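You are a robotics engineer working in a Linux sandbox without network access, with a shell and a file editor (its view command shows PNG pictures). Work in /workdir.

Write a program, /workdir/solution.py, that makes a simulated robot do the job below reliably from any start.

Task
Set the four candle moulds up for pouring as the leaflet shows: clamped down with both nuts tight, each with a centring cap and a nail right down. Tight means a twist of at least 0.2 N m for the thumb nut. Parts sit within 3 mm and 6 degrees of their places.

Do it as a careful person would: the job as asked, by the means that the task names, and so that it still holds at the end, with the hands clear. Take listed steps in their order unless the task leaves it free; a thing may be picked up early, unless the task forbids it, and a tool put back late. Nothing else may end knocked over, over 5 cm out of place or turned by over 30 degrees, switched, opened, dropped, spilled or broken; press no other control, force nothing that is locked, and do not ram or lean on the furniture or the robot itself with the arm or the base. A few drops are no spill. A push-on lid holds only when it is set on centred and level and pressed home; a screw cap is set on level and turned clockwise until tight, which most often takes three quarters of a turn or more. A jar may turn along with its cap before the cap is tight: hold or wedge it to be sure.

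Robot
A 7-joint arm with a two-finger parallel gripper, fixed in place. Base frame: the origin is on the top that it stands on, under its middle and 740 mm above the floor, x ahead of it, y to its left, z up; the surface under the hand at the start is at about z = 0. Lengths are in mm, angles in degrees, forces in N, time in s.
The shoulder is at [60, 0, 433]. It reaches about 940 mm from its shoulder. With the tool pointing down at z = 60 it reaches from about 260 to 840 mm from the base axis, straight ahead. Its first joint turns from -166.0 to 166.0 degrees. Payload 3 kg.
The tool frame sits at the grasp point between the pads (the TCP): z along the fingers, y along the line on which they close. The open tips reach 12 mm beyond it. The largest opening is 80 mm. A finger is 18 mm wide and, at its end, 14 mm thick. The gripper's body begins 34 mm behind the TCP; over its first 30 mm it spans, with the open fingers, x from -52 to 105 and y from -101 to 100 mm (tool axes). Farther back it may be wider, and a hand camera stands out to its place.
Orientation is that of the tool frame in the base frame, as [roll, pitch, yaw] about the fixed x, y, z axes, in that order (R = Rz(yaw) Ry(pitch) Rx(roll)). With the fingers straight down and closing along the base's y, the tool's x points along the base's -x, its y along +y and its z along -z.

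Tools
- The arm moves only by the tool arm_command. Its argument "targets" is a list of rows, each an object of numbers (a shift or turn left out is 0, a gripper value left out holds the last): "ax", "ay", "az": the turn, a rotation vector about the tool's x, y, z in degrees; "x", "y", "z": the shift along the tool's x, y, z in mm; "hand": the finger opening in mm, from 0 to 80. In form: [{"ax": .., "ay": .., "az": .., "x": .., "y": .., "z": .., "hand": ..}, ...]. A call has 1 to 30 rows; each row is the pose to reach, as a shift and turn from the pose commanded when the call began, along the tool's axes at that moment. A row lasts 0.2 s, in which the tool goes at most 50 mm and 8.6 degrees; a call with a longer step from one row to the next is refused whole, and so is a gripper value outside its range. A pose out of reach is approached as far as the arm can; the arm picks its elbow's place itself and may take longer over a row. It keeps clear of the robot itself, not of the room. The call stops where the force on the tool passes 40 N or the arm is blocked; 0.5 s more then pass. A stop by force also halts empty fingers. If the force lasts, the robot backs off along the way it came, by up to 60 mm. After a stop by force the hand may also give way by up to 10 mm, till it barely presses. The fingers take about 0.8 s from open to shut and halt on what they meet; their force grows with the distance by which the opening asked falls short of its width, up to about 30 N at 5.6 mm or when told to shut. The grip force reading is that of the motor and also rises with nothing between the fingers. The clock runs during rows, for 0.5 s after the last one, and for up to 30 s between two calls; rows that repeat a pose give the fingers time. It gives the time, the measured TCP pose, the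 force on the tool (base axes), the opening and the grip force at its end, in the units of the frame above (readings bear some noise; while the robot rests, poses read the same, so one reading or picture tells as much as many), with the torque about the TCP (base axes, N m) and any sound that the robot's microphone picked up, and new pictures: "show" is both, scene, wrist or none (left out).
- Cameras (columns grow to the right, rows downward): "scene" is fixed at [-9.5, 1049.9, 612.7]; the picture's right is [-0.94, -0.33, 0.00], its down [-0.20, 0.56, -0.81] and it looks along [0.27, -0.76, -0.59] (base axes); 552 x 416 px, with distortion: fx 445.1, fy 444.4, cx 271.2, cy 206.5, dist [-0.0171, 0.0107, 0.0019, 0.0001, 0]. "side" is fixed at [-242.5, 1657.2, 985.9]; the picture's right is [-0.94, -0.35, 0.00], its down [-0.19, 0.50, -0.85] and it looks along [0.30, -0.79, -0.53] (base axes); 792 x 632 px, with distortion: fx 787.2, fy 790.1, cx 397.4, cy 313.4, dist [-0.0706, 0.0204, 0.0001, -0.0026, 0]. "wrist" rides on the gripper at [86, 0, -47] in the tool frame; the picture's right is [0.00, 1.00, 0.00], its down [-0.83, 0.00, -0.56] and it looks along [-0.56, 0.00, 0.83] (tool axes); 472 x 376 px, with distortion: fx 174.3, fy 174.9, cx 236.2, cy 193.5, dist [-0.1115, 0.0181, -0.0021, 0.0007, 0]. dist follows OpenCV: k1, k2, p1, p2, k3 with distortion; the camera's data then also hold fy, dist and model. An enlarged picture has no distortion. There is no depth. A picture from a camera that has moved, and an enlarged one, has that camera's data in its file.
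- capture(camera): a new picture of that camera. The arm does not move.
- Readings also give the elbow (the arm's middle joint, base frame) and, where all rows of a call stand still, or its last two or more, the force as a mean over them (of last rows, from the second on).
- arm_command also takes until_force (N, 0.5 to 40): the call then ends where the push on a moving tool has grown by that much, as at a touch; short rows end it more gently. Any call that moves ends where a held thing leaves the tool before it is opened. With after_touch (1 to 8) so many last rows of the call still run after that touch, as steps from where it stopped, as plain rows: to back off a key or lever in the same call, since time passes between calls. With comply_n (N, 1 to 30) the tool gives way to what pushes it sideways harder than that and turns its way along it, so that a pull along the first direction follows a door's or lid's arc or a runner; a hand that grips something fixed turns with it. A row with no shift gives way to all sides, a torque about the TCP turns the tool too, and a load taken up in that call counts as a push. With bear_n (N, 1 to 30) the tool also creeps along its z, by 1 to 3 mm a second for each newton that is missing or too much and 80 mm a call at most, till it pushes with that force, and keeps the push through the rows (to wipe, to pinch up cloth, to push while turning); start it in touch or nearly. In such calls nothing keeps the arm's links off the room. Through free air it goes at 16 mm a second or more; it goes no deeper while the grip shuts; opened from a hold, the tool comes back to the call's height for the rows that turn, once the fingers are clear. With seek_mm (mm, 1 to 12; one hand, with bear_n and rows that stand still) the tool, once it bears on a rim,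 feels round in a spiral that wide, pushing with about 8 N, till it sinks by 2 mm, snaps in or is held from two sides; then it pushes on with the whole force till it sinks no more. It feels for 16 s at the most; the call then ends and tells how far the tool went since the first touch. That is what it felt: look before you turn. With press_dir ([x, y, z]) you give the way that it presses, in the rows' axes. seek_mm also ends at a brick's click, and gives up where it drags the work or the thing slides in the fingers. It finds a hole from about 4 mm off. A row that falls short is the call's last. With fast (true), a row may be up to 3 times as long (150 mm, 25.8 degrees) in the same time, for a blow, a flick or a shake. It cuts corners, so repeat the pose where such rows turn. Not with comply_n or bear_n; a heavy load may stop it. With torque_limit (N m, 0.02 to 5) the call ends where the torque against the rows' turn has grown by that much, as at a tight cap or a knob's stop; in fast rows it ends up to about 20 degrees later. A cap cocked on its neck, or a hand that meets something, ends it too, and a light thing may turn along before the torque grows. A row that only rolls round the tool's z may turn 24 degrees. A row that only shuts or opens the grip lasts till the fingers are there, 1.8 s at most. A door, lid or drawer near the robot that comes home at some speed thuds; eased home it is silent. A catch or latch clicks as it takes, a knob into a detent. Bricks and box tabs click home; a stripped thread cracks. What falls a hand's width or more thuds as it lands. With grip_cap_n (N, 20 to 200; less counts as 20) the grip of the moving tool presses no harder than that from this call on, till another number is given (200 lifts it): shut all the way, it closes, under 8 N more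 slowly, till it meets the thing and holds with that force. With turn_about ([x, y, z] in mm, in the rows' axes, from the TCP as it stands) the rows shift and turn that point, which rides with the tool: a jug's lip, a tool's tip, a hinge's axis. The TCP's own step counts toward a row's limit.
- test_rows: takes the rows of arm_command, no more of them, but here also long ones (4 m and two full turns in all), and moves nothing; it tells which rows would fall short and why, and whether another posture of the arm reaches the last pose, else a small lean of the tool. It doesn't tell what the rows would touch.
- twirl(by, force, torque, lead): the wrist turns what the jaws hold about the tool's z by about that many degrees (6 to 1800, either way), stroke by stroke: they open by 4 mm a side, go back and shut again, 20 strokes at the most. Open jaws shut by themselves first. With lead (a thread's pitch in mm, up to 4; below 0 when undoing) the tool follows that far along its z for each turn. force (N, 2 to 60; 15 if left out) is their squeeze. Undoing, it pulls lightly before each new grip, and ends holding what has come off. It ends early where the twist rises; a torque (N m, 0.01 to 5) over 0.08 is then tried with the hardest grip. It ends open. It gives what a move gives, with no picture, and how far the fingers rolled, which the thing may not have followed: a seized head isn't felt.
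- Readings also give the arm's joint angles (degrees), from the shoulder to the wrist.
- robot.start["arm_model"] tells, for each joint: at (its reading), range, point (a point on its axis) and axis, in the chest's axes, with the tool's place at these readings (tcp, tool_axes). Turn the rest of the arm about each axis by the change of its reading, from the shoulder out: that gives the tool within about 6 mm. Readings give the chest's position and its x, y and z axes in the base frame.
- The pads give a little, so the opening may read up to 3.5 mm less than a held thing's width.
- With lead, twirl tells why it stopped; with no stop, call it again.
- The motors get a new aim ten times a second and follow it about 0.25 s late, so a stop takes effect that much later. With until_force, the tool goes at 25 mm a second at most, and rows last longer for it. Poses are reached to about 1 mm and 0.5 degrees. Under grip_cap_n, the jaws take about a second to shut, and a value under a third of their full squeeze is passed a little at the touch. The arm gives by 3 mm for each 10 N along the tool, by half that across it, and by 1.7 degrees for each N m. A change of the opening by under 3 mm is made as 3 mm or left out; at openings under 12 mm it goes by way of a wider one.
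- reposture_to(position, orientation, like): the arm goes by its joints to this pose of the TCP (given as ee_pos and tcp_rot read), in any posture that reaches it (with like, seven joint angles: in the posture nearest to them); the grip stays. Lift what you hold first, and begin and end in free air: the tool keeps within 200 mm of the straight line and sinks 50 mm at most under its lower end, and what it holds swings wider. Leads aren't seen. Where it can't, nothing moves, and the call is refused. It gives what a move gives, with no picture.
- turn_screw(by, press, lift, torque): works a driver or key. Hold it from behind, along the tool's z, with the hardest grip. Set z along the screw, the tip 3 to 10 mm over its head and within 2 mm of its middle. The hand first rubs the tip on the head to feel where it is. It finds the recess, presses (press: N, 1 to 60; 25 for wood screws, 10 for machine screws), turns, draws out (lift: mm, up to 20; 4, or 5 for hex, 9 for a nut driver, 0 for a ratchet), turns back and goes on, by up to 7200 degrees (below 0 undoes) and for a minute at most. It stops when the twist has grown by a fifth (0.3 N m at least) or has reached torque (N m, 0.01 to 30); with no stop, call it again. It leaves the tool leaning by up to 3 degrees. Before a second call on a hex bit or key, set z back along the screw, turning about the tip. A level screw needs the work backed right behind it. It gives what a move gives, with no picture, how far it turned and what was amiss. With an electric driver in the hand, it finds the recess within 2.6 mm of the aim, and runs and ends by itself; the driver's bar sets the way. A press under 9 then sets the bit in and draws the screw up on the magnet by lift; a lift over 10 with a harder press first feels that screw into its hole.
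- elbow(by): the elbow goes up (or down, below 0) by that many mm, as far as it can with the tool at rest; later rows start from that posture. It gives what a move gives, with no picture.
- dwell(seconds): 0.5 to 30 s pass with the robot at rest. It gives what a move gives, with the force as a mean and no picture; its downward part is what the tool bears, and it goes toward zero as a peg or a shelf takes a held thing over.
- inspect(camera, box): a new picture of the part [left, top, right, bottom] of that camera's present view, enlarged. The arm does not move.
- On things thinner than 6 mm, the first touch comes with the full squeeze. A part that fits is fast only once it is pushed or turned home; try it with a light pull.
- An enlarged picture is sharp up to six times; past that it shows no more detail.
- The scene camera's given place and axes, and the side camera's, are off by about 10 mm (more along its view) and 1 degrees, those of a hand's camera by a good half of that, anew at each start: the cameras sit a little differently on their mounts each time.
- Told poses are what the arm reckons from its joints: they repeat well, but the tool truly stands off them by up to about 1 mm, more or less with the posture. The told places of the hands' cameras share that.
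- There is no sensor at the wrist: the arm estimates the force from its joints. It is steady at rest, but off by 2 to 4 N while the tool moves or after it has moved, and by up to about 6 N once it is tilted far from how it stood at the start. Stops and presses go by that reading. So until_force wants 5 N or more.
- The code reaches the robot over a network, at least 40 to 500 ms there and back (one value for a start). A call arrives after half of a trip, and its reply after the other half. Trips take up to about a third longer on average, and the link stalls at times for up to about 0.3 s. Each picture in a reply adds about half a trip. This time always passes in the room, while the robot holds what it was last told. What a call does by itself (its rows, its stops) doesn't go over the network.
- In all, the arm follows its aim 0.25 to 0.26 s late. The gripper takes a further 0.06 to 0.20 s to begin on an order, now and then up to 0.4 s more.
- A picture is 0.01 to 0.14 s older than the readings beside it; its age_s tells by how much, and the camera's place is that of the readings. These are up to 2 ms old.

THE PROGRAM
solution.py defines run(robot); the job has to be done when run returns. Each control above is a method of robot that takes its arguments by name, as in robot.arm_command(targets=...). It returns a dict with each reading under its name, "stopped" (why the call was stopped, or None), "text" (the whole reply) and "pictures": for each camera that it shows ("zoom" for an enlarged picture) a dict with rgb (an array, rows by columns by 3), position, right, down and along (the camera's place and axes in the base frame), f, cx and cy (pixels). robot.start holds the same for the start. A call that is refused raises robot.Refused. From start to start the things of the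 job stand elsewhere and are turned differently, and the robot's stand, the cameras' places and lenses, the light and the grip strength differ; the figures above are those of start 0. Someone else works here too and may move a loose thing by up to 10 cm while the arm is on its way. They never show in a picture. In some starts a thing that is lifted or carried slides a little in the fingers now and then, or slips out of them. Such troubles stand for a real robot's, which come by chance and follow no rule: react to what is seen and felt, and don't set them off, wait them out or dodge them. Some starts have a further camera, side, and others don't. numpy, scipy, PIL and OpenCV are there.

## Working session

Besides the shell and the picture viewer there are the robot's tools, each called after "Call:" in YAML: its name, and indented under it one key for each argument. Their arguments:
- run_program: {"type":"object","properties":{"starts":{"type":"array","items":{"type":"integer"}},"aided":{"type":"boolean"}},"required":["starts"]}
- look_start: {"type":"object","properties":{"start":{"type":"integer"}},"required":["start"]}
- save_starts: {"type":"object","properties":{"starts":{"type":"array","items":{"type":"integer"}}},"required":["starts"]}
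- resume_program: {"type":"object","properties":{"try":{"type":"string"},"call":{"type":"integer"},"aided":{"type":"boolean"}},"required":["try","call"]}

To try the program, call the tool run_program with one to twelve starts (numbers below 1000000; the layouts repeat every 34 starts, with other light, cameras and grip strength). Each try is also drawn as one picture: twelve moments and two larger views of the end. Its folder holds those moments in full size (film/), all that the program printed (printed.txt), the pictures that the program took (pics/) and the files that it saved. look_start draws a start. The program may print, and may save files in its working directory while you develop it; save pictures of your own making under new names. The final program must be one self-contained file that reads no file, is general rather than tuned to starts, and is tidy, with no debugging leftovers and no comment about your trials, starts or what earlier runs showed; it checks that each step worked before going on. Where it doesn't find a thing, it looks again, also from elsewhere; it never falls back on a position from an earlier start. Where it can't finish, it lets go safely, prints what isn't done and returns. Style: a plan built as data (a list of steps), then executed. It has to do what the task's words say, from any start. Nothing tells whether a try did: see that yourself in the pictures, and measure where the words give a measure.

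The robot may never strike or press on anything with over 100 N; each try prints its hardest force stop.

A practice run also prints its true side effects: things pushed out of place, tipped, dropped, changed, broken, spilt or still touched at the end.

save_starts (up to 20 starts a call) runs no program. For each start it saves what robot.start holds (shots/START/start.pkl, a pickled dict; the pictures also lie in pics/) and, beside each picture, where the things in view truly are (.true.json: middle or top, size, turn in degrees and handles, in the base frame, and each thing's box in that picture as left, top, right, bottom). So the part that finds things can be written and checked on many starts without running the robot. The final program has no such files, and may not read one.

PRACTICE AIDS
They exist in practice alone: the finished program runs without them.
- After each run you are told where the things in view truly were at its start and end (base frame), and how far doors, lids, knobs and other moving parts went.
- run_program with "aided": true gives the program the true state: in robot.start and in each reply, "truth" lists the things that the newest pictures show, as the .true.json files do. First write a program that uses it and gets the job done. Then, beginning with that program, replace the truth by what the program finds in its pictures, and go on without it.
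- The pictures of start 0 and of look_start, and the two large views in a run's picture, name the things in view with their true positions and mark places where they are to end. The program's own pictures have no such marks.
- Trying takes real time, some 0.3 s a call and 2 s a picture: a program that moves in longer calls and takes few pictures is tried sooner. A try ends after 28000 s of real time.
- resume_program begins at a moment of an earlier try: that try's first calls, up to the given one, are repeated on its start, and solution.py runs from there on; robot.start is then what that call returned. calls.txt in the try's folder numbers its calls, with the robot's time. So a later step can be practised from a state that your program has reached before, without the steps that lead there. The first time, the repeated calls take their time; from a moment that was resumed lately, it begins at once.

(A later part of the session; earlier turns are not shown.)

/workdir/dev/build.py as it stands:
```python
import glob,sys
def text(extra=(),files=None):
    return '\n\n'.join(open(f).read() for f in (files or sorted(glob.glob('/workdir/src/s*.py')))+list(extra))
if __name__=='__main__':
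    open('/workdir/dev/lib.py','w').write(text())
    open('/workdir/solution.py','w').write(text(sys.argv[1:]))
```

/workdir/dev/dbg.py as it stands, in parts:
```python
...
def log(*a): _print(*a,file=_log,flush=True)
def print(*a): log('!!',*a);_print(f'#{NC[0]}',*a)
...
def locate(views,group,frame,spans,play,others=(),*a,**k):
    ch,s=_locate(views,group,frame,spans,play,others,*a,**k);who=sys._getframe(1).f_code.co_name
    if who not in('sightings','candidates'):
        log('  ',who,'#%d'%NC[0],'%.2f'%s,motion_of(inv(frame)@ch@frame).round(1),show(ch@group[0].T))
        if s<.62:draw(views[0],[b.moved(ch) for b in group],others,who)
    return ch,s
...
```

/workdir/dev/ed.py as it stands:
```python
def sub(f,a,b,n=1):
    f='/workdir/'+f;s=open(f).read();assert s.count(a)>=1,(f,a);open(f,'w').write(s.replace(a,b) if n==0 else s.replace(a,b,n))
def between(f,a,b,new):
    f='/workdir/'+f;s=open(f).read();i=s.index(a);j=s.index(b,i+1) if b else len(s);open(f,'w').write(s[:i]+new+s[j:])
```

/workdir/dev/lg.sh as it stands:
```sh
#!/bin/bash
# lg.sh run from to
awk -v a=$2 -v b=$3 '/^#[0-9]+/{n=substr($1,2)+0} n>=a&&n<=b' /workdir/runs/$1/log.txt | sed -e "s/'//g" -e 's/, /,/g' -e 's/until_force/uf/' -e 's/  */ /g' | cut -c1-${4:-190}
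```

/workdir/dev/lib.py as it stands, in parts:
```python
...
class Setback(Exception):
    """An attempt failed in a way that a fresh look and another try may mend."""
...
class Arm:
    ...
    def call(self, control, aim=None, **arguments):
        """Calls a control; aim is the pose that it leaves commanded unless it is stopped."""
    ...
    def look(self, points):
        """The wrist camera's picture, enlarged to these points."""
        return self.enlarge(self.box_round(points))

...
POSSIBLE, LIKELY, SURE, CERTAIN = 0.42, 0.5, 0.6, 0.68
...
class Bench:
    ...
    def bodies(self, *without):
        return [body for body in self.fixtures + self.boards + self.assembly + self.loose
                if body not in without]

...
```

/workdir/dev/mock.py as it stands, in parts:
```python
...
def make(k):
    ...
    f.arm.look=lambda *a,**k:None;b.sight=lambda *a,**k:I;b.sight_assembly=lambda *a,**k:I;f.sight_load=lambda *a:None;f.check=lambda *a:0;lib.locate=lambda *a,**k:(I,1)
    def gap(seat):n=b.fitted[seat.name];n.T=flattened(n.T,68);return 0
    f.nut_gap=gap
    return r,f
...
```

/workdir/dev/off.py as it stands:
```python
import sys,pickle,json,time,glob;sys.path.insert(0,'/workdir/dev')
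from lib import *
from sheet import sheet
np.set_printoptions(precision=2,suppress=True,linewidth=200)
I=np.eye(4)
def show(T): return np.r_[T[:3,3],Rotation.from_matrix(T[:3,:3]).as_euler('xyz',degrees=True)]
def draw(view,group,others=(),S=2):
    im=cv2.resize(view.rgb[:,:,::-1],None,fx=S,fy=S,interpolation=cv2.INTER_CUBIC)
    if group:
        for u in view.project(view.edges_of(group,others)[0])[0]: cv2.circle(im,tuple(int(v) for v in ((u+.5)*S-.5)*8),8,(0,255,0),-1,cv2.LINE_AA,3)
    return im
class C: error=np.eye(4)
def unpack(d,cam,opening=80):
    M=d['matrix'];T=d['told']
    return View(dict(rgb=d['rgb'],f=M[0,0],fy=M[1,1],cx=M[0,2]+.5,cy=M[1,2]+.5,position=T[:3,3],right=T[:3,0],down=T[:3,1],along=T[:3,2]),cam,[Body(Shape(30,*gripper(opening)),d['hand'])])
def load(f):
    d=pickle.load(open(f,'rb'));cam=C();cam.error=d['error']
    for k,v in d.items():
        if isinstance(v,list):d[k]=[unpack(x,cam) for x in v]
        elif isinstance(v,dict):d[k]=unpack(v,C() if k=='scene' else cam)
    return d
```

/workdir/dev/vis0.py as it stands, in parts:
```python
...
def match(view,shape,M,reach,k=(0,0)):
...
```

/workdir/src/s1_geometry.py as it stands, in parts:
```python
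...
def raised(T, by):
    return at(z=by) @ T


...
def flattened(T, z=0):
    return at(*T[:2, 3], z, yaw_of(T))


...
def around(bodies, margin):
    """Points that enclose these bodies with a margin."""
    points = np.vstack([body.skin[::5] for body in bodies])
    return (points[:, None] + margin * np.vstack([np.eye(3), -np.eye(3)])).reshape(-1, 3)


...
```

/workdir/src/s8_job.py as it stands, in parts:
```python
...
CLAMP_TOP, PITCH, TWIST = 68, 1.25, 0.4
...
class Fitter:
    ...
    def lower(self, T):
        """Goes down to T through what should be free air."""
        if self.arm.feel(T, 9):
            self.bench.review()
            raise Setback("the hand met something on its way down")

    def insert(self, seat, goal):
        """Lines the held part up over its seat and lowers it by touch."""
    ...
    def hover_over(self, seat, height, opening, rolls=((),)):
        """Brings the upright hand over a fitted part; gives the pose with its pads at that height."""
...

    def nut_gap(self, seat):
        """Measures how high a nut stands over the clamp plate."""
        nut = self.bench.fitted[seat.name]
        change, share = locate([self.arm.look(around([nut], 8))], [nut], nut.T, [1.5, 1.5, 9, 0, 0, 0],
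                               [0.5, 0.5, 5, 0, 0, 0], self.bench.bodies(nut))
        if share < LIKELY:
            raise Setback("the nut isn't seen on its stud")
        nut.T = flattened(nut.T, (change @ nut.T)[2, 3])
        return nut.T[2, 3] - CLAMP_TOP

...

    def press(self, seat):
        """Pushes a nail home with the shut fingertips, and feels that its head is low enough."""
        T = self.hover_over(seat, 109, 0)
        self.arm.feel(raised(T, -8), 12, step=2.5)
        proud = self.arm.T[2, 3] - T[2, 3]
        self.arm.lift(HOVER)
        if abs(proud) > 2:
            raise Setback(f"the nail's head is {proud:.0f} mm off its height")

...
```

View /workdir/runs/015_start0/film.png

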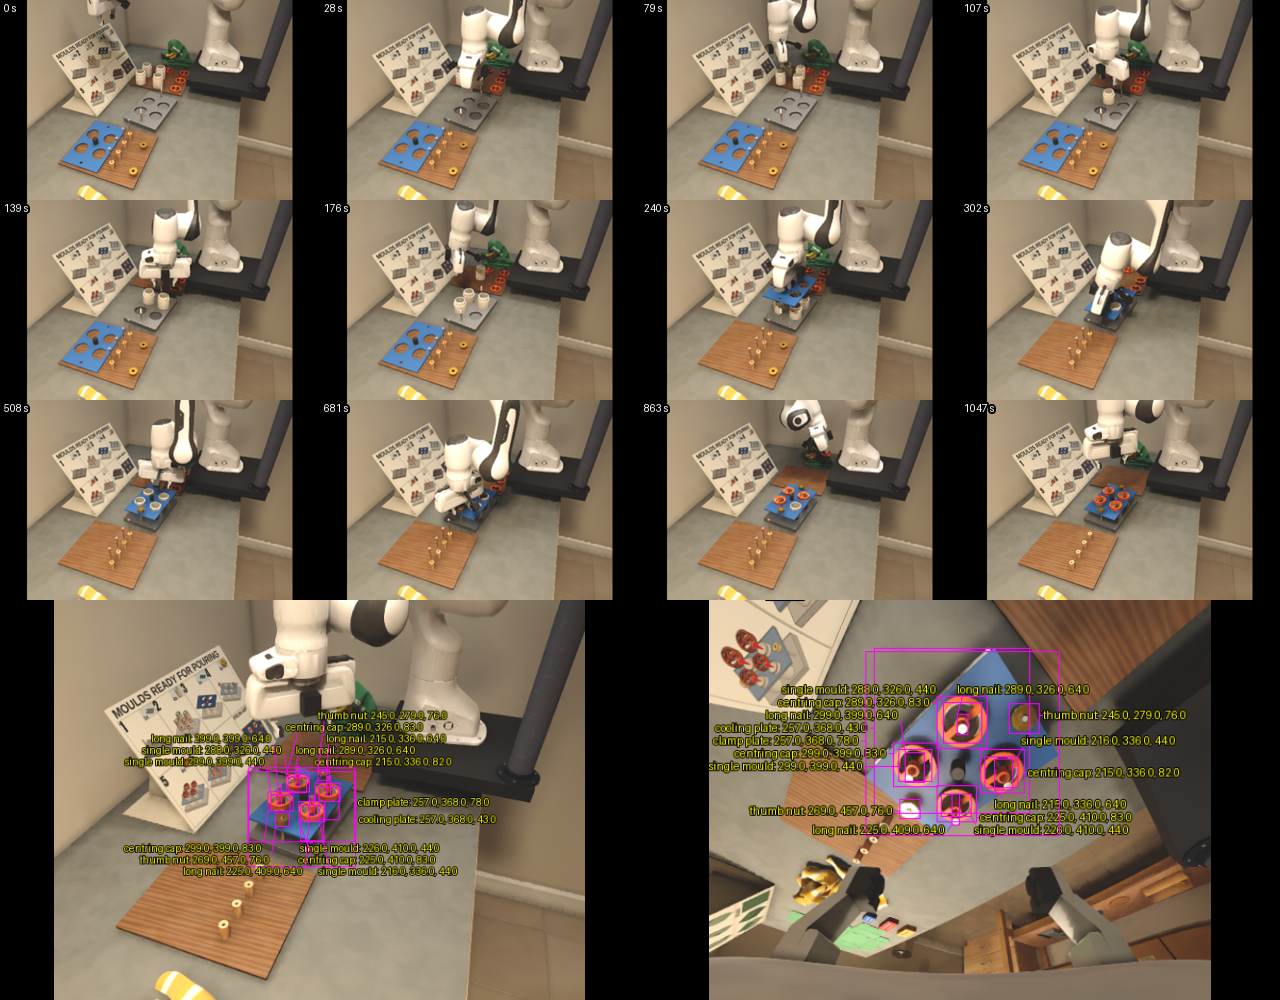

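```bash
cd /workdir; dev/lg.sh 015_start1 165 232 230 | grep -v "arm_c\|repos" | sed -e 's/force: ..,torque: 0.4,lead: 1.25//' -e 's/the twist at the wrist//'; grep -A9 "== press nail 1" runs/015_start1/log.txt | cut -c1-170; grep -h "  check" runs/015*/log.txt | tr -d '\n'
```

```text
 sight_assembly #168 0.78 [ 0.2 -0. -0.6 0. 0. 0. ] [436.3 88.8 -0.6 0. 0. 46.6]
 nut_gap #170 0.74 [-0. -0. -0.3 0. 0. -0. ] [498.1 154.2 75.1 0. 0. 46.6]
#172 twirl {by: 900.0,} t 445.3 [498.1,153.9,88.6] F [-0.3,-0.4,-0.4] w 38.6 0.1 [35,32,-10,138,27,12,29] [0.1,-0.08,0.18] [fingers rolled: 900.0,strokes: 6]
 nut_gap #173 0.82 [-0.4 -0.1 -3.1 0. 0. -0. ] [497.9 153.9 72. 0. 0. 46.6]
#174 twirl {by: 900.0,} t 509.5 [498.2,154.1,85.3] F [-0.7,-0.2,-1.1] w 38.6 0.2 [31,32,-8,139,19,10,36] [0.11,-0.12,0.02] [fingers rolled: 900.0,strokes: 7]
 nut_gap #175 0.75 [-0.6 -0.5 -3.4 0. 0. -0. ] [498. 153.4 68.6 0. 0. 46.6]
== run nut 1 down #176
 sight_assembly #179 0.87 [-0.4 -0.4 -0.5 0. 0. -0. ] [436.3 88.1 -0.5 0. 0. 46.6]
 nut_gap #181 0.83 [-0.1 0.3 -0.1 0. 0. 0. ] [374.1 22.9 75.3 0. 0. 46.6]
#183 twirl {by: 900.0,} t 585.7 [374.4,23.4,88.1] F [0.4,-0.1,0.0] w 41.3 0.0 [3,27,16,157,70,-8,-9] [0.0,-0.17,-0.02] [fingers rolled: 900.0,strokes: 7]
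 nut_gap #184 0.79 [ 0.3 0.9 -3. 0. 0. -0. ] [374. 23.6 72.4 0. 0. 46.6]
#185 twirl {by: 900.0,} t 649.1 [370.3,25.8,86.3] F [-1.3,-0.7,-0.5] w 41.3 0.1 [-4,29,23,157,72,-13,-9] [-0.01,-0.22,0.03] [fingers rolled: 900.0,strokes: 7]
 nut_gap #186 0.39 [-1.5 2.6 -5.3 0. 0. -0. ] [371.5 23.5 67.1 0. 0. 46.6]
!! run nut 1 down: the nut isnt seen on its stud
 sight_assembly #190 0.64 [-0.9 5. -0.5 0. 0. -1.4] [433.6 89.4 -0.5 0. 0. 45.2]
 nut_gap #192 0.83 [-0.6 1. -2.9 0. 0. -0. ] [369.1 25.8 69.5 0. 0. 45.2]
#194 twirl {by: 257.7,} t 682.0 [369.7,26.6,86.4] F [-2.3,0.1,-1.7] w 38.6 0.1 [21,27,0,153,90,0,9] [0.05,-0.54,-0.09] [fingers rolled: 258.0,strokes: 3]
 nut_gap #195 0.79 [ 0.1 1. -1.4 0. 0. 0. ] [369.5 26.3 68.1 0. 0. 45.2]
== tighten nut 1 #196
 sight_assembly #199 0.89 [-0.6 0.6 -0.7 0. 0. -0.3] [433.1 89. -0.7 0. 0. 44.9]
 nut_gap #201 0.89 [ 0.7 0.8 0.5 0. 0. -0. ] [369.3 26.6 68.6 0. 0. 44.9]
#203 twirl {by: 300,} t 721.8 [369.3,23.6,85.0] F [-0.1,-0.9,-0.6] w 38.6 0.0 [0,26,10,164,28,-10,16] [0.01,-0.12,0.01]  rose to the torque asked for [fingers rolled: 180.0,str
 nut_gap #204 0.78 [-2.1 1.2 -1. 0. 0. 0. ] [367. 24.9 67.6 0. 0. 44.9]
== tighten nut 2 #205
 sight_assembly #208 0.66 [-2.2 2.3 0.3 0. 0. 0.8] [430.8 88.2 0.3 0. 0. 45.7]
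 nut_gap #210 0.72 [-0. 0.2 0.3 0. 0. -0. ] [493.5 152.7 68.9 0. 0. 45.7]
#212 twirl {by: 300,} t 776.2 [493.9,152.7,85.7] F [-0.2,-1.1,0.2] w 40.8 0.0 [34,32,-10,139,29,10,68] [0.25,-0.11,-0.1]  rose to the torque asked for [fingers rolled: 276.0,st
 nut_gap #213 0.81 [ 0.1 0.4 -1. 0. 0. -0. ] [493.4 153. 67.9 0. 0. 45.7]
== tighten nut 1 #214
 sight_assembly #218 0.85 [-0.3 0.8 -0.9 0. 0. -0.5] [430.6 88. -0.9 0. 0. 45.2]
 nut_gap #220 0.87 [0.6 0.7 0.1 0. 0. 0. ] [367. 25.1 67.7 0. 0. 45.2]
#222 twirl {by: 300,} t 806.7 [367.3,25.2,84.0] F [-1.3,-0.2,0.0] w 40.8 0.0 [15,28,6,152,96,-3,3] [-0.06,-0.17,-0.09]  rose to the torque asked for [fingers rolled: 39.0,strok
 nut_gap #223 0.72 [ 0.4 0.7 -0. 0. 0. 0. ] [366.9 24.9 67.7 0. 0. 45.2]
== tighten nut 2 #224
 sight_assembly #228 0.69 [0.1 0.9 0.3 0. 0. 0.5] [430.6 88.2 0.3 0. 0. 45.6]
 nut_gap #230 0.71 [-0.2 0.7 0.5 0. 0. -0. ] [492.9 152.9 68.4 0. 0. 45.6]
#232 twirl {by: 300,} t 878.2 [492.4,152.5,85.6] F [-0.2,-0.5,-1.5] w 39.4 0.1 [60,39,-31,135,62,21,-35] [-0.14,-0.16,-0.06]  rose to the torque asked for [fingers rolled: 281.
 nut_gap #233 0.65 [-0.1 0. -0.1 0. 0. -0. ] [493.4 152.4 68.2 0. 0. 45.6]
== press nail 1 home #371
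#372 repos {'dq': 4} t 1206.4 [429.6, 36.1, 170.7] F [-0.5, 0.7, 0.6] w 13.5 0.0 [2, 7, 3, 161, -1, 12, 36]   
#373 arm_c {'to': [0, 0, 0, 0, 0, 0, 0]} t 1208.2 [429.7, 36.0, 170.6] F [-0.8, 1.0, 0.5] w 0.0 26.5    
   sight_assembly #374 0.66 [ 0.3 -0.1 -0.8  0.   0.   0.1] [430.4  88.4  -0.8   0.    0.   45.1]
#375 arm_c {'until_force': 9, 'to': [0, 0, 21, 0, 0, 0]} t 1211.3 [430.0, 35.7, 149.8] F [-0.5, -0.9, 0.0] w 0.0 26.7    
#376 arm_c {'until_force': 12, 'to': [0, 0, 33, 0, 0, 0]} t 1215.0 [430.7, 36.5, 126.1] F [-0.2, 1.0, 1.4] w 0.0 26.9   stopped in row 14: touch 
#377 arm_c {'to': [0, 0, -45, 0, 0, 0]} t 1216.6 [430.0, 35.9, 170.6] F [-0.7, 0.0, -0.9] w 0.0 26.9    
== press nail 2 home #377
#378 repos {'dq': 2} t 1220.0 [377.9, 88.2, 170.9] F [0.4, -0.5, -1.5] w 0.0 26.5 [-49, 7, 56, 166, -33, 11, 24]   
   sight_assembly #379 0.64 [-0.3 -0.  -0.4  0.   0.   0.7] [430.1  88.8  -0.4   0.    0.   45.8]
   check mould [0.86]   check mould [0.9]   check mould [0.86]   check mould [0.83]   check cap [0.87]   check cap [0.83]   check cap [0.83]   check cap [0.8]   check nail [0.59]   check nail [0.68]   check nail [0.65]   check nail [0.68]   check mould [0.86]   check mould [0.89]   check mould [0.84]   check mould [0.78]   check cap [0.86]   check cap [0.87]   check cap [0.83]   check cap [0.83]   check nail [0.59]   check nail [0.76]   check nail [0.73]   check nail [0.61]
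```

```bash
cd /workdir && cat > dev/stats.py <<'EOF'
import sys,re,glob,collections,numpy as np
D=collections.defaultdict(list)
for pat in sys.argv[1:]:
  for f in glob.glob(f'/workdir/runs/{pat}*/log.txt'):
    step=''
    for l in open(f):
        if l.startswith('=='):step=' '.join(l.split()[1:3])
        m=re.match(r'   (\w+) #\d+ ([\d.]+) ',l)
        if m:D[m[1],step].append(float(m[2]))
last=None
for (a,b),v in sorted(D.items()):
    print(('\n'+a+': ' if a!=last else '')+b,*['%d'%(100*x) for x in np.percentile(v,[0,10,50])],end='; ');last=a
EOF
python3 dev/stats.py 015; cat > /tmp/e.py <<'EOF'
import sys;sys.path.insert(0,'/workdir/dev')
from ed import *
f='src/s8_job.py'
between(f,"    def nut_gap(","    def press(",'''    def over_nut(self, seat):
        """Brings the hand over a nut; gives the pose to grip it and its gap to the clamp plate."""
        T = self.hover_over(seat, 14, 38, rolls=((-70, 70), (-40, 40), (-20, 20), ()))
        nut = self.bench.fitted[seat.name]
        change, share = locate([self.arm.look(around([nut], 8))], [nut], nut.T, [1.5, 1.5, 9, 0, 0, 0],
                               [0.5, 0.5, 5, 0, 0, 0], self.bench.bodies(nut))
        if share < LIKELY:
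            raise Setback("the nut isn't seen on its stud")
        nut.T = raised(nut.T, change[2, 3])
        return change @ T, nut.T[2, 3] - CLAMP_TOP

    def turn_nut(self, grip, by, force):
        """Turns a nut clockwise; tells whether the twist rose to TWIST."""
        self.lower(grip)
        reply = self.arm.call("twirl", by=float(by), force=force, torque=TWIST, lead=PITCH)
        return "torque asked" in (reply["stopped"] or "")

    def run_down(self, seat):
        """Turns a nut till it nearly touches; pulled tight alone it would tip the clamp plate."""
        for _ in range(8):
            grip, gap = self.over_nut(seat)
            if gap < 1.2:
                return
            self.turn_nut(grip, min(360 * (gap - 0.6) / PITCH, 700), 15)
        raise Setback(f"the nut is still {gap:.1f} mm over the clamp plate")

    def tighten(self, seat):
        """Turns a nut till the twist is felt, or till the hardest grip has slipped round it."""
        felt = any(self.turn_nut(self.over_nut(seat)[0], 400, 30) for _ in range(2))
        if self.over_nut(seat)[1] > 1:
            raise Setback("the nut is stuck" if felt else "the nut doesn't come down")

''')
sub('dev/mock.py',"""    def gap(seat):n=b.fitted[seat.name];n.T=flattened(n.T,68);return 0
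    f.nut_gap=gap""","""    on=f.over_nut
    def over(seat):n=b.fitted[seat.name];n.T=flattened(n.T,68);return on(seat)
    f.over_nut=over""")
EOF
python3 /tmp/e.py; python3 dev/build.py dev/dbg.py
```

```text
let_go: fit cap 80 80 85; fit clamp 75 75 75; fit mould 82 82 85; fit nail 77 80 82; fit nut 83 83 86; 
nut_gap: run nut 39 74 83; tighten nut 65 68 81; 
sight: fit cap 78 81 84; fit clamp 91 91 91; fit mould 84 84 87; fit nail 81 81 83; fit nut 84 84 88; 
sight_assembly: check the 73 73 76; fit cap 62 66 73; fit clamp 70 70 72; fit mould 70 76 80; fit nail 73 74 75; fit nut 76 77 79; press nail 64 65 70; run nut 64 69 79; tighten nut 66 68 76; 
sight_load: fit cap 55 55 73; fit clamp 75 75 78; fit mould 81 81 82; fit nail 67 71 76; fit nut 67 69 82; 
```

Call:
run_program:
  starts: [2,3,6,11,12,17]

```text
start 2: the program ran to its end; ended at 32 s after 16 calls; force stops 0; side effects: none; picture: runs/016_start2/film.png
truly, at the start (base frame, mm): cooling plate middle [244.0, 261.0, 43.0], turned -98.0 degrees; single mould middle [320.0, 79.0, 43.0], turned -91.0 degrees; centring cap middle [225.0, 81.0, 21.0], turned -91.0 degrees; long nail middle [274.0, 588.0, 59.0], turned -90.0 degrees; single mould middle [319.0, -3.0, 43.0], turned -91.0 degrees; centring cap middle [224.0, -1.0, 21.0], turned -91.0 degrees; long nail middle [274.0, 543.0, 59.0], turned -90.0 degrees; single mould middle [415.0, 77.0, 43.0], turned -91.0 degrees; centring cap middle [222.0, -83.0, 21.0], turned -91.0 degrees; long nail middle [274.0, 498.0, 59.0], turned -90.0 degrees; single mould middle [414.0, -5.0, 43.0], turned -91.0 degrees; centring cap middle [317.0, -85.0, 21.0], turned -91.0 degrees; long nail middle [274.0, 453.0, 59.0], turned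 -90.0 degrees; clamp plate middle [382.0, 520.0, 25.0], turned -90.0 degrees; thumb nut middle [212.0, 555.0, 17.0], turned -90.0 degrees; thumb nut middle [171.0, 442.0, 11.0], turned -76.0 degrees
truly, at the end (base frame, mm): cooling plate middle [244.0, 261.0, 43.0], turned -98.0 degrees; single mould middle [320.0, 79.0, 43.0], turned -91.0 degrees; centring cap middle [225.0, 81.0, 21.0], turned -91.0 degrees; long nail middle [274.0, 588.0, 59.0], turned -90.0 degrees; single mould middle [319.0, -3.0, 43.0], turned -91.0 degrees; centring cap middle [224.0, -1.0, 21.0], turned -91.0 degrees; long nail middle [274.0, 543.0, 59.0], turned -90.0 degrees; single mould middle [415.0, 77.0, 43.0], turned -91.0 degrees; centring cap middle [222.0, -83.0, 21.0], turned -91.0 degrees; long nail middle [274.0, 498.0, 59.0], turned -90.0 degrees; single mould middle [414.0, -5.0, 43.0], turned -91.0 degrees; centring cap middle [317.0, -85.0, 21.0], turned -91.0 degrees; long nail middle [274.0, 453.0, 59.0], turned -90.0 degrees; clamp plate middle [382.0, 520.0, 25.0], turned -90.0 degrees; thumb nut middle [212.0, 555.0, 17.0], turned -90.0 degrees; thumb nut middle [171.0, 442.0, 11.0], turned -76.0 degrees
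#2 find the parts: the arm has no clear way there
#4 find the parts: the arm has no clear way there
#6 find the parts: the arm has no clear way there
#8 find the parts: the arm has no clear way there
#10 find the parts: the arm has no clear way there
#12 find the parts: the arm has no clear way there
#14 find the parts: the arm has no clear way there
#16 find the parts: the arm has no clear way there
#16 Not done: find the parts, fit mould 1, fit mould 2, fit mould 3, fit mould 4, check the moulds, make room round the plate, fit clamp plate, fit nut 1, fit nut 2, run nut 2 down, run nut 1 down, tighten nut 1, tighten nut 2, tighten nut 1, tighten nut 2, fit cap 1, fit cap 2, fit cap 3, fit cap 4, fit nail 1, fit nail 2, fit nail 3, fit nail 4, press nail 1 home, press nail 2 home, press nail 3 home, press nail 4 home, check the set-up

start 3: the program ran to its end; ended at 145 s after 88 calls; force stops 0; side effects: none; picture: runs/016_start3/film.png
truly, at the start (base frame, mm): cooling plate middle [271.0, 260.0, 43.0], turned -14.0 degrees; single mould middle [321.0, 75.0, 43.0], turned -96.0 degrees; centring cap middle [226.0, 86.0, 21.0], turned -96.0 degrees; long nail middle [276.0, 589.0, 59.0], turned -92.0 degrees; single mould middle [312.0, -7.0, 43.0], turned -96.0 degrees; centring cap middle [217.0, 4.0, 21.0], turned -96.0 degrees; long nail middle [275.0, 544.0, 59.0], turned -92.0 degrees; single mould middle [415.0, 64.0, 43.0], turned -96.0 degrees; centring cap middle [208.0, -77.0, 21.0], turned -96.0 degrees; long nail middle [274.0, 499.0, 59.0], turned -92.0 degrees; single mould middle [406.0, -17.0, 43.0], turned -96.0 degrees; centring cap middle [302.0, -88.0, 21.0], turned -96.0 degrees; long nail middle [273.0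, 454.0, 59.0], turned -92.0 degrees; clamp plate middle [382.0, 518.0, 25.0], turned -92.0 degrees; thumb nut middle [214.0, 598.0, 17.0], turned 125.0 degrees; thumb nut middle [231.0, 451.0, 17.0], turned 161.0 degrees
truly, at the end (base frame, mm): cooling plate middle [271.0, 260.0, 43.0], turned -14.0 degrees; single mould middle [321.0, 75.0, 43.0], turned -96.0 degrees; centring cap middle [226.0, 86.0, 21.0], turned -96.0 degrees; long nail middle [276.0, 589.0, 59.0], turned -92.0 degrees; single mould middle [312.0, -7.0, 43.0], turned -96.0 degrees; centring cap middle [217.0, 4.0, 21.0], turned -96.0 degrees; long nail middle [275.0, 544.0, 59.0], turned -92.0 degrees; single mould middle [415.0, 64.0, 43.0], turned -96.0 degrees; centring cap middle [208.0, -77.0, 21.0], turned -96.0 degrees; long nail middle [274.0, 499.0, 59.0], turned -92.0 degrees; single mould middle [406.0, -17.0, 43.0], turned -96.0 degrees; centring cap middle [302.0, -88.0, 21.0], turned -96.0 degrees; long nail middle [273.0, 454.0, 59.0], turned -92.0 degrees; clamp plate middle [382.0, 518.0, 25.0], turned -92.0 degrees; thumb nut middle [214.0, 598.0, 17.0], turned 125.0 degrees; thumb nut middle [231.0, 451.0, 17.0], turned 161.0 degrees
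#11 find the parts: the cooling plate isn't where it seemed to be
#22 find the parts: the cooling plate isn't where it seemed to be
#33 find the parts: the cooling plate isn't where it seemed to be
#44 find the parts: the cooling plate isn't where it seemed to be
#55 find the parts: the cooling plate isn't where it seemed to be
#66 find the parts: the cooling plate isn't where it seemed to be
#77 find the parts: the cooling plate isn't where it seemed to be
#88 find the parts: the cooling plate isn't where it seemed to be
#88 Not done: find the parts, fit mould 1, fit mould 2, fit mould 3, fit mould 4, check the moulds, make room round the plate, fit clamp plate, fit nut 1, fit nut 2, run nut 2 down, run nut 1 down, tighten nut 1, tighten nut 2, tighten nut 1, tighten nut 2, fit cap 1, fit cap 2, fit cap 3, fit cap 4, fit nail 1, fit nail 2, fit nail 3, fit nail 4, press nail 1 home, press nail 2 home, press nail 3 home, press nail 4 home, check the set-up

start 6: the program ran to its end; ended at 1521 s after 502 calls; force stops 0; side effects: none; picture: runs/016_start6/film.png
truly, at the start (base frame, mm): cooling plate middle [239.0, 245.0, 43.0], turned -91.0 degrees; single mould middle [315.0, 82.0, 43.0], turned -90.0 degrees; centring cap middle [220.0, 82.0, 21.0], turned -90.0 degrees; long nail middle [274.0, 588.0, 59.0], turned -90.0 degrees; single mould middle [315.0, 0.0, 43.0], turned -90.0 degrees; centring cap middle [220.0, 0.0, 21.0], turned -90.0 degrees; long nail middle [274.0, 543.0, 59.0], turned -90.0 degrees; single mould middle [410.0, 82.0, 43.0], turned -90.0 degrees; centring cap middle [220.0, -82.0, 21.0], turned -90.0 degrees; long nail middle [274.0, 498.0, 59.0], turned -90.0 degrees; single mould middle [410.0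, 0.0, 43.0], turned -90.0 degrees; centring cap middle [315.0, -82.0, 21.0], turned -90.0 degrees; long nail middle [274.0, 453.0, 59.0], turned -90.0 degrees; clamp plate middle [382.0, 520.0, 25.0], turned -90.0 degrees; thumb nut middle [166.0, 604.0, 13.0], turned 96.0 degrees; thumb nut middle [170.0, 458.0, 10.0], turned 168.0 degrees
truly, at the end (base frame, mm): cooling plate middle [238.0, 245.0, 43.0], turned -91.0 degrees; single mould middle [276.0, 282.0, 44.0], turned -148.0 degrees; centring cap middle [276.0, 281.0, 83.0], turned 89.0 degrees; long nail middle [275.0, 207.0, 64.0], turned -49.0 degrees; single mould middle [202.0, 283.0, 44.0], turned 93.0 degrees; centring cap middle [201.0, 282.0, 83.0], turned -92.0 degrees; long nail middle [201.0, 208.0, 64.0], turned -6.0 degrees; single mould middle [275.0, 207.0, 44.0], turned -74.0 degrees; centring cap middle [201.0, 208.0, 82.0], turned 87.0 degrees; long nail middle [276.0, 281.0, 64.0], turned -89.0 degrees; single mould middle [201.0, 209.0, 44.0], turned 72.0 degrees; centring cap middle [275.0, 207.0, 82.0], turned -92.0 degrees; long nail middle [201.0, 282.0, 64.0], turned -84.0 degrees; clamp plate middle [239.0, 245.0, 78.0], turned -91.0 degrees; thumb nut middle [236.0, 155.0, 76.0], turned -104.0 degrees; thumb nut middle [240.0, 335.0, 76.0], turned -160.0 degrees
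#502 The moulds are ready for pouring.

start 11: the program ran to its end; ended at 310 s after 146 calls; force stops 0; side effects: none; picture: runs/016_start11/film.png
truly, at the start (base frame, mm): cooling plate middle [262.0, 158.0, 43.0], turned -90.0 degrees; single mould middle [304.0, -16.0, 43.0], turned -94.0 degrees; centring cap middle [209.0, -10.0, 21.0], turned -94.0 degrees; long nail middle [274.0, 488.0, 59.0], turned -90.0 degrees; single mould middle [299.0, -98.0, 43.0], turned -94.0 degrees; centring cap middle [204.0, -92.0, 21.0], turned -94.0 degrees; long nail middle [274.0, 443.0, 59.0], turned -90.0 degrees; single mould middle [399.0, -23.0, 43.0], turned -94.0 degrees; centring cap middle [199.0, -174.0, 21.0], turned -94.0 degrees; long nail middle [274.0, 398.0, 59.0], turned -90.0 degrees; single mould middle [377.0, -108.0, 43.0], turned -26.0 degrees; centring cap middle [293.0, -180.0, 21.0], turned -94.0 degrees; long nail middle [274.0, 353.0, 59.0], turned -90.0 degrees; clamp plate middle [388.0, 394.0, 25.0], turned -87.0 degrees; thumb nut middle [170.0, 498.0, 10.0], turned 28.0 degrees; thumb nut middle [209.0, 326.0, 17.0], turned 41.0 degrees
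truly, at the end (base frame, mm): cooling plate middle [262.0, 158.0, 43.0], turned -90.0 degrees; single mould middle [304.0, -16.0, 43.0], turned -94.0 degrees; centring cap middle [209.0, -10.0, 21.0], turned -94.0 degrees; long nail middle [274.0, 488.0, 59.0], turned -90.0 degrees; single mould middle [299.0, -98.0, 43.0], turned -94.0 degrees; centring cap middle [204.0, -92.0, 21.0], turned -94.0 degrees; long nail middle [274.0, 443.0, 59.0], turned -90.0 degrees; single mould middle [300.0, 122.0, 44.0], turned -83.0 degrees; centring cap middle [199.0, -174.0, 21.0], turned -94.0 degrees; long nail middle [274.0, 398.0, 59.0], turned -90.0 degrees; single mould middle [293.0, 197.0, 52.0], turned -71.0 degrees; long nail middle [274.0, 353.0, 59.0], turned -90.0 degrees; clamp plate middle [388.0, 394.0, 25.0], turned -87.0 degrees; thumb nut middle [170.0, 498.0, 10.0], turned 28.0 degrees; thumb nut middle [209.0, 326.0, 17.0], turned 41.0 degrees; nail board middle [320.0, 420.0, 20.0], turned -90.0 degrees
#81 fit mould 2: the arm fell short: stopped in row 7: the arm was blocked (arm near the robot's body); the commanded pose is now the measured one
#83 fit mould 2: the arm fell short: the arm was blocked (arm near the robot's body); the commanded pose is now the measured one
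#85 fit mould 2: the arm fell short: the arm was blocked (arm near the robot's body); the commanded pose is now the measured one
#87 fit mould 2: the arm fell short: the arm was blocked (arm near the robot's body); the commanded pose is now the measured one
#89 fit mould 2: the arm fell short: the arm was blocked (arm near the robot's body); the commanded pose is now the measured one
#90 fit mould 2: the arm fell short: the arm was blocked (arm near the robot's body); the commanded pose is now the measured one
#116 fit mould 2: the hand met something on its way down
#141 fit mould 2: the hand met something on its way down
#145 let go: the mould isn't seen where it was let go
#146 Not done: fit mould 2, fit mould 3, fit mould 4, check the moulds, make room round the plate, fit clamp plate, fit nut 1, fit nut 2, run nut 2 down, run nut 1 down, tighten nut 1, tighten nut 2, tighten nut 1, tighten nut 2, fit cap 1, fit cap 2, fit cap 3, fit cap 4, fit nail 1, fit nail 2, fit nail 3, fit nail 4, press nail 1 home, press nail 2 home, press nail 3 home, press nail 4 home, check the set-up

start 12: the program ran to its end; ended at 4755 s after 1618 calls; force stops 0; side effects: none; picture: runs/016_start12/film.png
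truly, at the start (base frame, mm): cooling plate middle [242.0, 253.0, 43.0], turned -87.0 degrees; single mould middle [288.0, 86.0, 43.0], turned -89.0 degrees; centring cap middle [193.0, 84.0, 21.0], turned -89.0 degrees; long nail middle [277.0, 584.0, 59.0], turned -92.0 degrees; single mould middle [290.0, 4.0, 43.0], turned -89.0 degrees; centring cap middle [195.0, 2.0, 21.0], turned -89.0 degrees; long nail middle [275.0, 539.0, 59.0], turned -92.0 degrees; single mould middle [383.0, 89.0, 43.0], turned -89.0 degrees; centring cap middle [197.0, -80.0, 21.0], turned -89.0 degrees; long nail middle [274.0, 494.0, 59.0], turned -92.0 degrees; single mould middle [385.0, 7.0, 43.0], turned -89.0 degrees; centring cap middle [292.0, -78.0, 21.0], turned -89.0 degrees; long nail middle [272.0, 449.0, 59.0], turned -92.0 degrees; clamp plate middle [382.0, 513.0, 25.0], turned -92.0 degrees; thumb nut middle [237.0, 568.0, 17.0], turned 115.0 degrees; thumb nut middle [214.0, 433.0, 17.0], turned -37.0 degrees
truly, at the end (base frame, mm): cooling plate middle [237.0, 252.0, 43.0], turned -90.0 degrees; single mould middle [274.0, 289.0, 44.0], turned -162.0 degrees; centring cap middle [274.0, 215.0, 82.0], turned -90.0 degrees; long nail middle [274.0, 216.0, 64.0], turned -107.0 degrees; single mould middle [200.0, 288.0, 44.0], turned 111.0 degrees; centring cap middle [200.0, 288.0, 83.0], turned -89.0 degrees; long nail middle [201.0, 215.0, 64.0], turned -49.0 degrees; single mould middle [201.0, 215.0, 44.0], turned -45.0 degrees; centring cap middle [274.0, 289.0, 83.0], turned -91.0 degrees; long nail middle [274.0, 495.0, 59.0], turned -92.0 degrees; single mould middle [275.0, 215.0, 44.0], turned -60.0 degrees; centring cap middle [201.0, 215.0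, 83.0], turned -90.0 degrees; long nail middle [274.0, 289.0, 64.0], turned -99.0 degrees; clamp plate middle [237.0, 252.0, 78.0], turned -90.0 degrees; thumb nut middle [238.0, 162.0, 76.0], turned -160.0 degrees; thumb nut middle [236.0, 342.0, 76.0], turned -10.0 degrees
#11 find the parts: the cooling plate isn't where it seemed to be
#75 fit mould 1: the mould isn't where it was
#432 fit cap 4: the arm fell short: None
#939 fit nail 2: the arm can't get there
#949 fit nail 2: the arm can't get there
#959 fit nail 2: the arm can't get there
#1241 fit nail 2: the arm has no clear way there
#1579 fit nail 3: the arm can't get there
#1611 fit nail 3: the fingers didn't close on the nail
#1617 fit nail 3: the fingers didn't close on the nail
#1617 fit nail 4: no nail was found that the hand can take
#1617 fit nail 4: no nail was found that the hand can take
#1617 fit nail 4: no nail was found that the hand can take
#1617 fit nail 4: no nail was found that the hand can take
#1617 fit nail 4: no nail was found that the hand can take
#1617 fit nail 4: no nail was found that the hand can take
#1617 fit nail 4: no nail was found that the hand can take
#1617 fit nail 4: no nail was found that the hand can take
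#1618 Not done: fit nail 4, press nail 1 home, press nail 2 home, press nail 3 home, press nail 4 home, check the set-up

start 17: the program ran to its end; ended at 230 s after 109 calls; force stops 0; side effects: none; picture: runs/016_start17/film.png
truly, at the start (base frame, mm): cooling plate middle [250.0, 169.0, 43.0], turned -98.0 degrees; single mould middle [310.0, -20.0, 43.0], turned -97.0 degrees; centring cap middle [216.0, -9.0, 21.0], turned -97.0 degrees; long nail middle [274.0, 488.0, 59.0], turned -90.0 degrees; single mould middle [300.0, -101.0, 43.0], turned -97.0 degrees; centring cap middle [206.0, -90.0, 21.0], turned -97.0 degrees; long nail middle [274.0, 443.0, 59.0], turned -90.0 degrees; single mould middle [404.0, -31.0, 43.0], turned -97.0 degrees; centring cap middle [196.0, -171.0, 21.0], turned -97.0 degrees; long nail middle [274.0, 398.0, 59.0], turned -90.0 degrees; single mould middle [395.0, -112.0, 43.0], turned -97.0 degrees; centring cap middle [291.0, -183.0, 21.0], turned -97.0 degrees; long nail middle [274.0, 353.0, 59.0], turned -90.0 degrees; clamp plate middle [382.0, 420.0, 25.0], turned -90.0 degrees; thumb nut middle [190.0, 490.0, 17.0], turned -151.0 degrees; thumb nut middle [212.0, 375.0, 17.0], turned -90.0 degrees
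truly, at the end (base frame, mm): cooling plate middle [250.0, 169.0, 43.0], turned -98.0 degrees; single mould middle [310.0, -20.0, 43.0], turned -97.0 degrees; centring cap middle [216.0, -9.0, 21.0], turned -97.0 degrees; long nail middle [274.0, 488.0, 59.0], turned -90.0 degrees; single mould middle [300.0, -101.0, 43.0], turned -97.0 degrees; centring cap middle [206.0, -90.0, 21.0], turned -97.0 degrees; long nail middle [274.0, 443.0, 59.0], turned -90.0 degrees; single mould middle [358.0, 160.0, 34.0], turned 59.0 degrees; centring cap middle [196.0, -171.0, 21.0], turned -97.0 degrees; long nail middle [274.0, 398.0, 59.0], turned -90.0 degrees; single mould middle [281.0, 127.0, 44.0], turned -47.0 degrees; centring cap middle [291.0, -183.0, 21.0], turned -97.0 degrees; long nail middle [274.0, 353.0, 59.0], turned -90.0 degrees; clamp plate middle [382.0, 420.0, 25.0], turned -90.0 degrees; thumb nut middle [190.0, 490.0, 17.0], turned -151.0 degrees; thumb nut middle [212.0, 375.0, 17.0], turned -90.0 degrees
#75 fit mould 2: the mould has left the fingers
#97 fit mould 2: the arm fell short: stopped in row 5: the arm was blocked (arm near the robot's body); the commanded pose is now the measured one
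#98 fit mould 2: the hand was stopped on its way up
#99 fit mould 2: the hand was stopped on its way up
#100 fit mould 2: the hand was stopped on its way up
#101 fit mould 2: the hand was stopped on its way up
#102 fit mould 2: the hand was stopped on its way up
#103 fit mould 2: the hand was stopped on its way up
#108 let go: the mould isn't seen where it was let go
#109 Not done: fit mould 2, fit mould 3, fit mould 4, check the moulds, make room round the plate, fit clamp plate, fit nut 1, fit nut 2, run nut 2 down, run nut 1 down, tighten nut 1, tighten nut 2, tighten nut 1, tighten nut 2, fit cap 1, fit cap 2, fit cap 3, fit cap 4, fit nail 1, fit nail 2, fit nail 3, fit nail 4, press nail 1 home, press nail 2 home, press nail 3 home, press nail 4 home, check the set-up
```

```bash
cd /workdir; dev/lg.sh 016_start2 0 3; echo; dev/lg.sh 016_start3 0 11; echo; dev/lg.sh 016_start12 0 11 | grep -v "^#"; echo; dev/lg.sh 016_start11 70 92 210
```

```text
== find the parts #0
#1 arm_c {to: [0,0,-1,0,0,0]} t 0.8 [-87.8,323.9,345.5] F [-0.3,-0.9,0.9] w 80.1 0.0 
 sightings PLATE 3s 0.77 [280 258] 82; 0.33 [413 522] 89; 0.32 [299 -50] 88;
!! find the parts: the arm has no clear way there
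#3 arm_c {to: [0,0,-1,0,0,0]} t 5.2 [-87.8,323.9,346.5] F [-0.3,-0.5,0.3] w 80.1 0.2 
 sightings PLATE 3s 0.79 [278 260] 82; 0.33 [420 515] 90; 0.28 [686 300] 69;
!! find the parts: the arm has no clear way there

== find the parts #0
#1 arm_c {to: [0,0,-45,0,0,0]} t 1.2 [481.6,173.6,330.3] F [0.3,1.4,-0.7] w 80.1 0.0 
 sightings PLATE 3s 0.79 [290 244] 165; 0.44 [414 490] 88; 0.34 [ 291 -250] 105;
#3 repos {dq: 0} t 7.4 [326.6,278.7,327.4] F [0.7,2.7,0.2] w 80.1 0.1 [16,-22,32,156,16,44,105] 
#6 repos {dq: 3} t 11.1 [314.4,269.6,330.3] F [-0.1,1.8,1.2] w 80.1 0.0 [48,-14,-2,148,0,61,0] 
#9 repos {dq: 0} t 14.2 [286.5,244.9,328.0] F [0.4,0.7,0.1] w 80.1 0.1 [114,-72,-68,159,-63,80,-71] 
 sightings PLATE 1s 0.33 [268 260] 166; 0.30 [268 262] 165; 0.14 [345 240] 166;
 cal [-1.81 5.92 -2.26 0.17 -0.18 -0.36] [289.5 244.4 0. 0. 0. 166.3] [0.05 0.14 0.15]
!! find the parts: the cooling plate isnt where it seemed to be

== find the parts #0
 sightings PLATE 3s 0.82 [254 259] 92; 0.43 [412 511] 86; 0.33 [301 44] 0;
 sightings PLATE 1s 0.36 [235 257] 92; 0.26 [246 257] 91; 0.15 [232 323] 93;
 cal [ 3.3 3.03 -2.75 0.04 -1.45 0.86] [246.3 255.5 0. 0. 0. 91.5] [0.92 0.28 0.23]
!! find the parts: the cooling plate isnt where it seemed to be

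#70 repos {dq: 1} t 174.8 [373.4,4.1,145.6] F [-1.2,-1.0,1.2] w 54.6 0.0 [28,12,-11,164,68,1,90] 
#71 repos {dq: 1} t 176.5 [376.9,-108.9,140.3] F [-1.7,0.2,0.6] w 54.6 0.1 [31,17,-36,160,60,12,98] 
#72 arm_c {to: [0,0,0,0,0,0,58]} t 177.8 [376.9,-108.8,140.2] F [-1.3,0.5,0.5] w 57.4 0.1 
 sight #73 0.82 [-0.2 0. -0.1 -0. 0. 0. ] [ 377. -108.3 9. 0.1 -0. 4.1]
#74 arm_c {uf: 9,to: [0,0,66,0,0,0]} t 182.2 [377.1,-108.0,74.7] F [-0.3,0.1,1.3] w 57.4 0.1 
#75 arm_c {to: [0,0,0,0,0,0,0]} t 184.1 [377.0,-108.1,74.9] F [-1.3,0.5,2.3] w 44.5 20.4 
#76 arm_c {to: [0,0,-119,0,0,0]} t 186.4 [377.0,-107.9,193.2] F [-2.8,-0.9,-1.1] w 44.5 19.8 
#77 REFUSED reposture_to it found no way there; nothing moved [ 108.07 11.43 -84.3 163.14 -143.39 -19.31 -11. ]
#78 repos {dq: 4} t 190.6 [422.2,78.2,206.0] F [-0.3,0.5,1.1] w 44.5 20.0 [98,11,-90,165,-50,-1,51] 
#79 REFUSED reposture_to it found no way there; nothing moved [ 108.07 11.43 -84.3 163.14 -143.39 -19.31 -11. ]
#80 REFUSED reposture_to it found no way there; nothing moved [103.14 11.37 -87.25 164.22 -96.74 -10.35 19.85]
#81 arm_c {to: [78,92,-27,-10,-7,-84]} t 194.1 [384.4,110.0,200.9] F [-1.3,-0.4,1.2] w 44.5 19.7 stopped in row 7: the arm was blocked (arm near the robots body) 
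!! fit mould 2: the arm fell short: stopped in row 7: the arm was blocked (arm near the robots body); the commanded pose is now the measured one
#82 REFUSED reposture_to it found no way there; nothing moved [ 108.45 11.71 -84.9 163.29 -142.58 -19.43 3. ]
#83 repos {dq: 26} t 196.2 [384.3,109.8,200.6] F [-1.1,-0.7,0.9] w 44.5 20.8 [83,0,-76,163,-90,5,52] the arm was blocked (arm near the robots body) 
!! fit mould 2: the arm fell short: the arm was blocked (arm near the robots body); the commanded pose is now the measured one
#84 REFUSED reposture_to it found no way there; nothing moved [ 108.45 11.71 -84.9 163.29 -142.58 -19.43 3. ]
#85 repos {dq: 26} t 198.3 [384.2,109.7,200.5] F [-1.7,-0.4,0.9] w 44.5 20.2 [83,0,-76,163,-90,4,52] the arm was blocked (arm near the robots body) 
!! fit mould 2: the arm fell short: the arm was blocked (arm near the robots body); the commanded pose is now the measured one
#86 REFUSED reposture_to it found no way there; nothing moved [ 108.45 11.71 -84.9 163.29 -142.58 -19.43 3. ]
#87 repos {dq: 26} t 200.3 [384.3,109.9,200.5] F [-1.7,-0.4,0.8] w 44.5 19.4 [83,0,-76,163,-90,4,52] the arm was blocked (arm near the robots body) 
!! fit mould 2: the arm fell short: the arm was blocked (arm near the robots body); the commanded pose is now the measured one
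#88 REFUSED reposture_to it found no way there; nothing moved [ 108.45 11.71 -84.9 163.29 -142.58 -19.43 3. ]
#89 repos {dq: 26} t 202.4 [384.3,109.8,200.5] F [-1.6,-0.3,0.8] w 44.5 19.9 [83,0,-76,163,-90,4,52] the arm was blocked (arm near the robots body) 
!! fit mould 2: the arm fell short: the arm was blocked (arm near the robots body); the commanded pose is now the measured one
#90 repos {dq: 52} t 204.1 [384.3,109.9,200.5] F [-1.6,-0.4,0.8] w 44.5 20.2 [83,0,-76,163,-90,4,52] the arm was blocked (arm near the robots body) 
!! fit mould 2: the arm fell short: the arm was blocked (arm near the robots body); the commanded pose is now the measured one
#91 REFUSED reposture_to it found no way there; nothing moved [ 108.45 11.71 -84.9 163.29 -142.58 -19.43 3. ]
#92 repos {dq: 1} t 206.8 [306.3,147.7,190.7] F [-0.6,1.7,-0.2] w 44.5 20.1 [96,6,-82,163,-115,-8,26] 
```

```bash
cd /workdir && dev/lg.sh 016_start17 72 100 220; grep -c REFUSED runs/01[56]*/log.txt
```

```text
#73 arm_c {uf: 9,to: [0,0,66,0,0,0]} t 160.5 [404.3,-30.1,74.5] F [-0.8,-0.7,2.6] w 57.3 0.1 
#74 arm_c {to: [0,0,0,0,0,0,0]} t 162.5 [404.0,-30.2,74.6] F [-2.4,-0.8,4.2] w 44.2 42.2 
#75 arm_c {to: [0,0,-119,0,0,0]} t 164.2 [404.8,-30.3,175.2] F [0.5,0.0,-0.8] w 0.0 17.6 stopped in row 6: the held thing left the tool 
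!! fit mould 2: the mould has left the fingers
#76 arm_c {to: [0,0,0,0,0,0,80]} t 166.1 [404.5,-30.4,174.8] F [0.7,-0.3,-1.1] w 79.6 0.1 
#77 repos {dq: 2} t 168.3 [397.1,-3.9,261.7] F [-0.9,-0.7,0.5] w 79.6 0.1 [15,-18,-19,167,-11,31,82] 
#82 repos {dq: 2} t 173.3 [394.2,-55.6,261.7] F [-0.1,-0.5,1.7] w 79.6 0.1 [53,-42,-73,162,-57,50,-35] 
 cand mould #86 8 1 5s 0.76 [405 -31 42] 0; 0.18 [246 -34 47] 1; 0.16 [249 6 42] 0; 0.00 [207 141 41] 2; 0.00 [ 300 -101 43] 0;
 grasp mould [405. -31. 42.] tilt 0 24 10s (lean 0,[0.0,0.0,65.5,180.0,0.0,90.0],44.5,0.0,2.2)
#87 repos {dq: 1} t 193.0 [405.0,-31.5,140.2] F [0.2,-0.5,1.4] w 79.6 0.0 [25,14,-20,161,42,7,52] 
#88 arm_c {to: [0,0,0,0,0,0,58]} t 194.3 [405.0,-31.3,140.1] F [-0.6,-1.6,1.6] w 57.5 0.1 
 sight #89 0.78 [-0.6 -0. 0.3 -0.1 -0.1 0. ] [404.4 -31.4 8.8 -0. 0. 2. ]
#90 arm_c {uf: 9,to: [0,0,66,0,0,0]} t 198.2 [404.4,-31.3,74.8] F [-0.9,-1.6,1.7] w 57.5 0.1 
#91 arm_c {to: [0,0,0,0,0,0,0]} t 200.0 [404.6,-31.0,74.2] F [-1.6,-1.2,0.2] w 44.2 41.8 
#92 arm_c {to: [0,0,-119,0,0,0]} t 201.9 [404.5,-30.4,193.1] F [0.4,-2.1,-3.1] w 44.2 41.6 
#93 REFUSED reposture_to it found no way there; nothing moved [ 115.58 10.75 -84.65 163.32 -145.02 -18.89 -9. ]
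#94 repos {dq: 5} t 205.7 [372.8,145.0,193.8] F [0.9,-2.3,-1.2] w 44.2 42.1 [75,4,-62,164,-76,-1,41] 
#95 REFUSED reposture_to it found no way there; nothing moved [ 115.58 10.75 -84.65 163.32 -145.02 -18.89 -9. ]
#96 REFUSED reposture_to it found no way there; nothing moved [ 95.09 7.57 -73.42 163.66 -110.76 -10.15 15.8 ]
#97 arm_c {to: [33,92,-16,-6,-5,-68]} t 207.7 [342.8,157.5,192.3] F [1.2,0.8,-0.8] w 44.2 41.8 stopped in row 5: the arm was blocked (arm near the robots body) 
!! fit mould 2: the arm fell short: stopped in row 5: the arm was blocked (arm near the robots body); the commanded pose is now the measured one
#98 arm_c {to: [-1,-1,-5,0,0,0]} t 209.4 [342.4,157.3,191.7] F [1.3,0.9,-0.3] w 44.2 41.3 stopped in row 1: the arm was blocked (arm near the robots body) 
!! fit mould 2: the hand was stopped on its way up
#99 arm_c {to: [-1,-1,-6,0,0,0]} t 211.1 [342.4,157.3,191.7] F [1.2,0.9,-0.2] w 44.2 41.7 stopped in row 1: the arm was blocked (arm near the robots body) 
!! fit mould 2: the hand was stopped on its way up
#100 arm_c {to: [-1,-1,-6,0,0,0]} t 212.8 [342.4,157.3,191.7] F [1.3,1.0,-0.2] w 44.2 41.0 stopped in row 1: the arm was blocked (arm near the robots body) 
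!! fit mould 2: the hand was stopped on its way up
runs/015_start0/log.txt:10
runs/015_start1/log.txt:3
runs/016_start11/log.txt:21
runs/016_start12/log.txt:19
runs/016_start17/log.txt:5
runs/016_start2/log.txt:0
runs/016_start3/log.txt:0
runs/016_start6/log.txt:17
```

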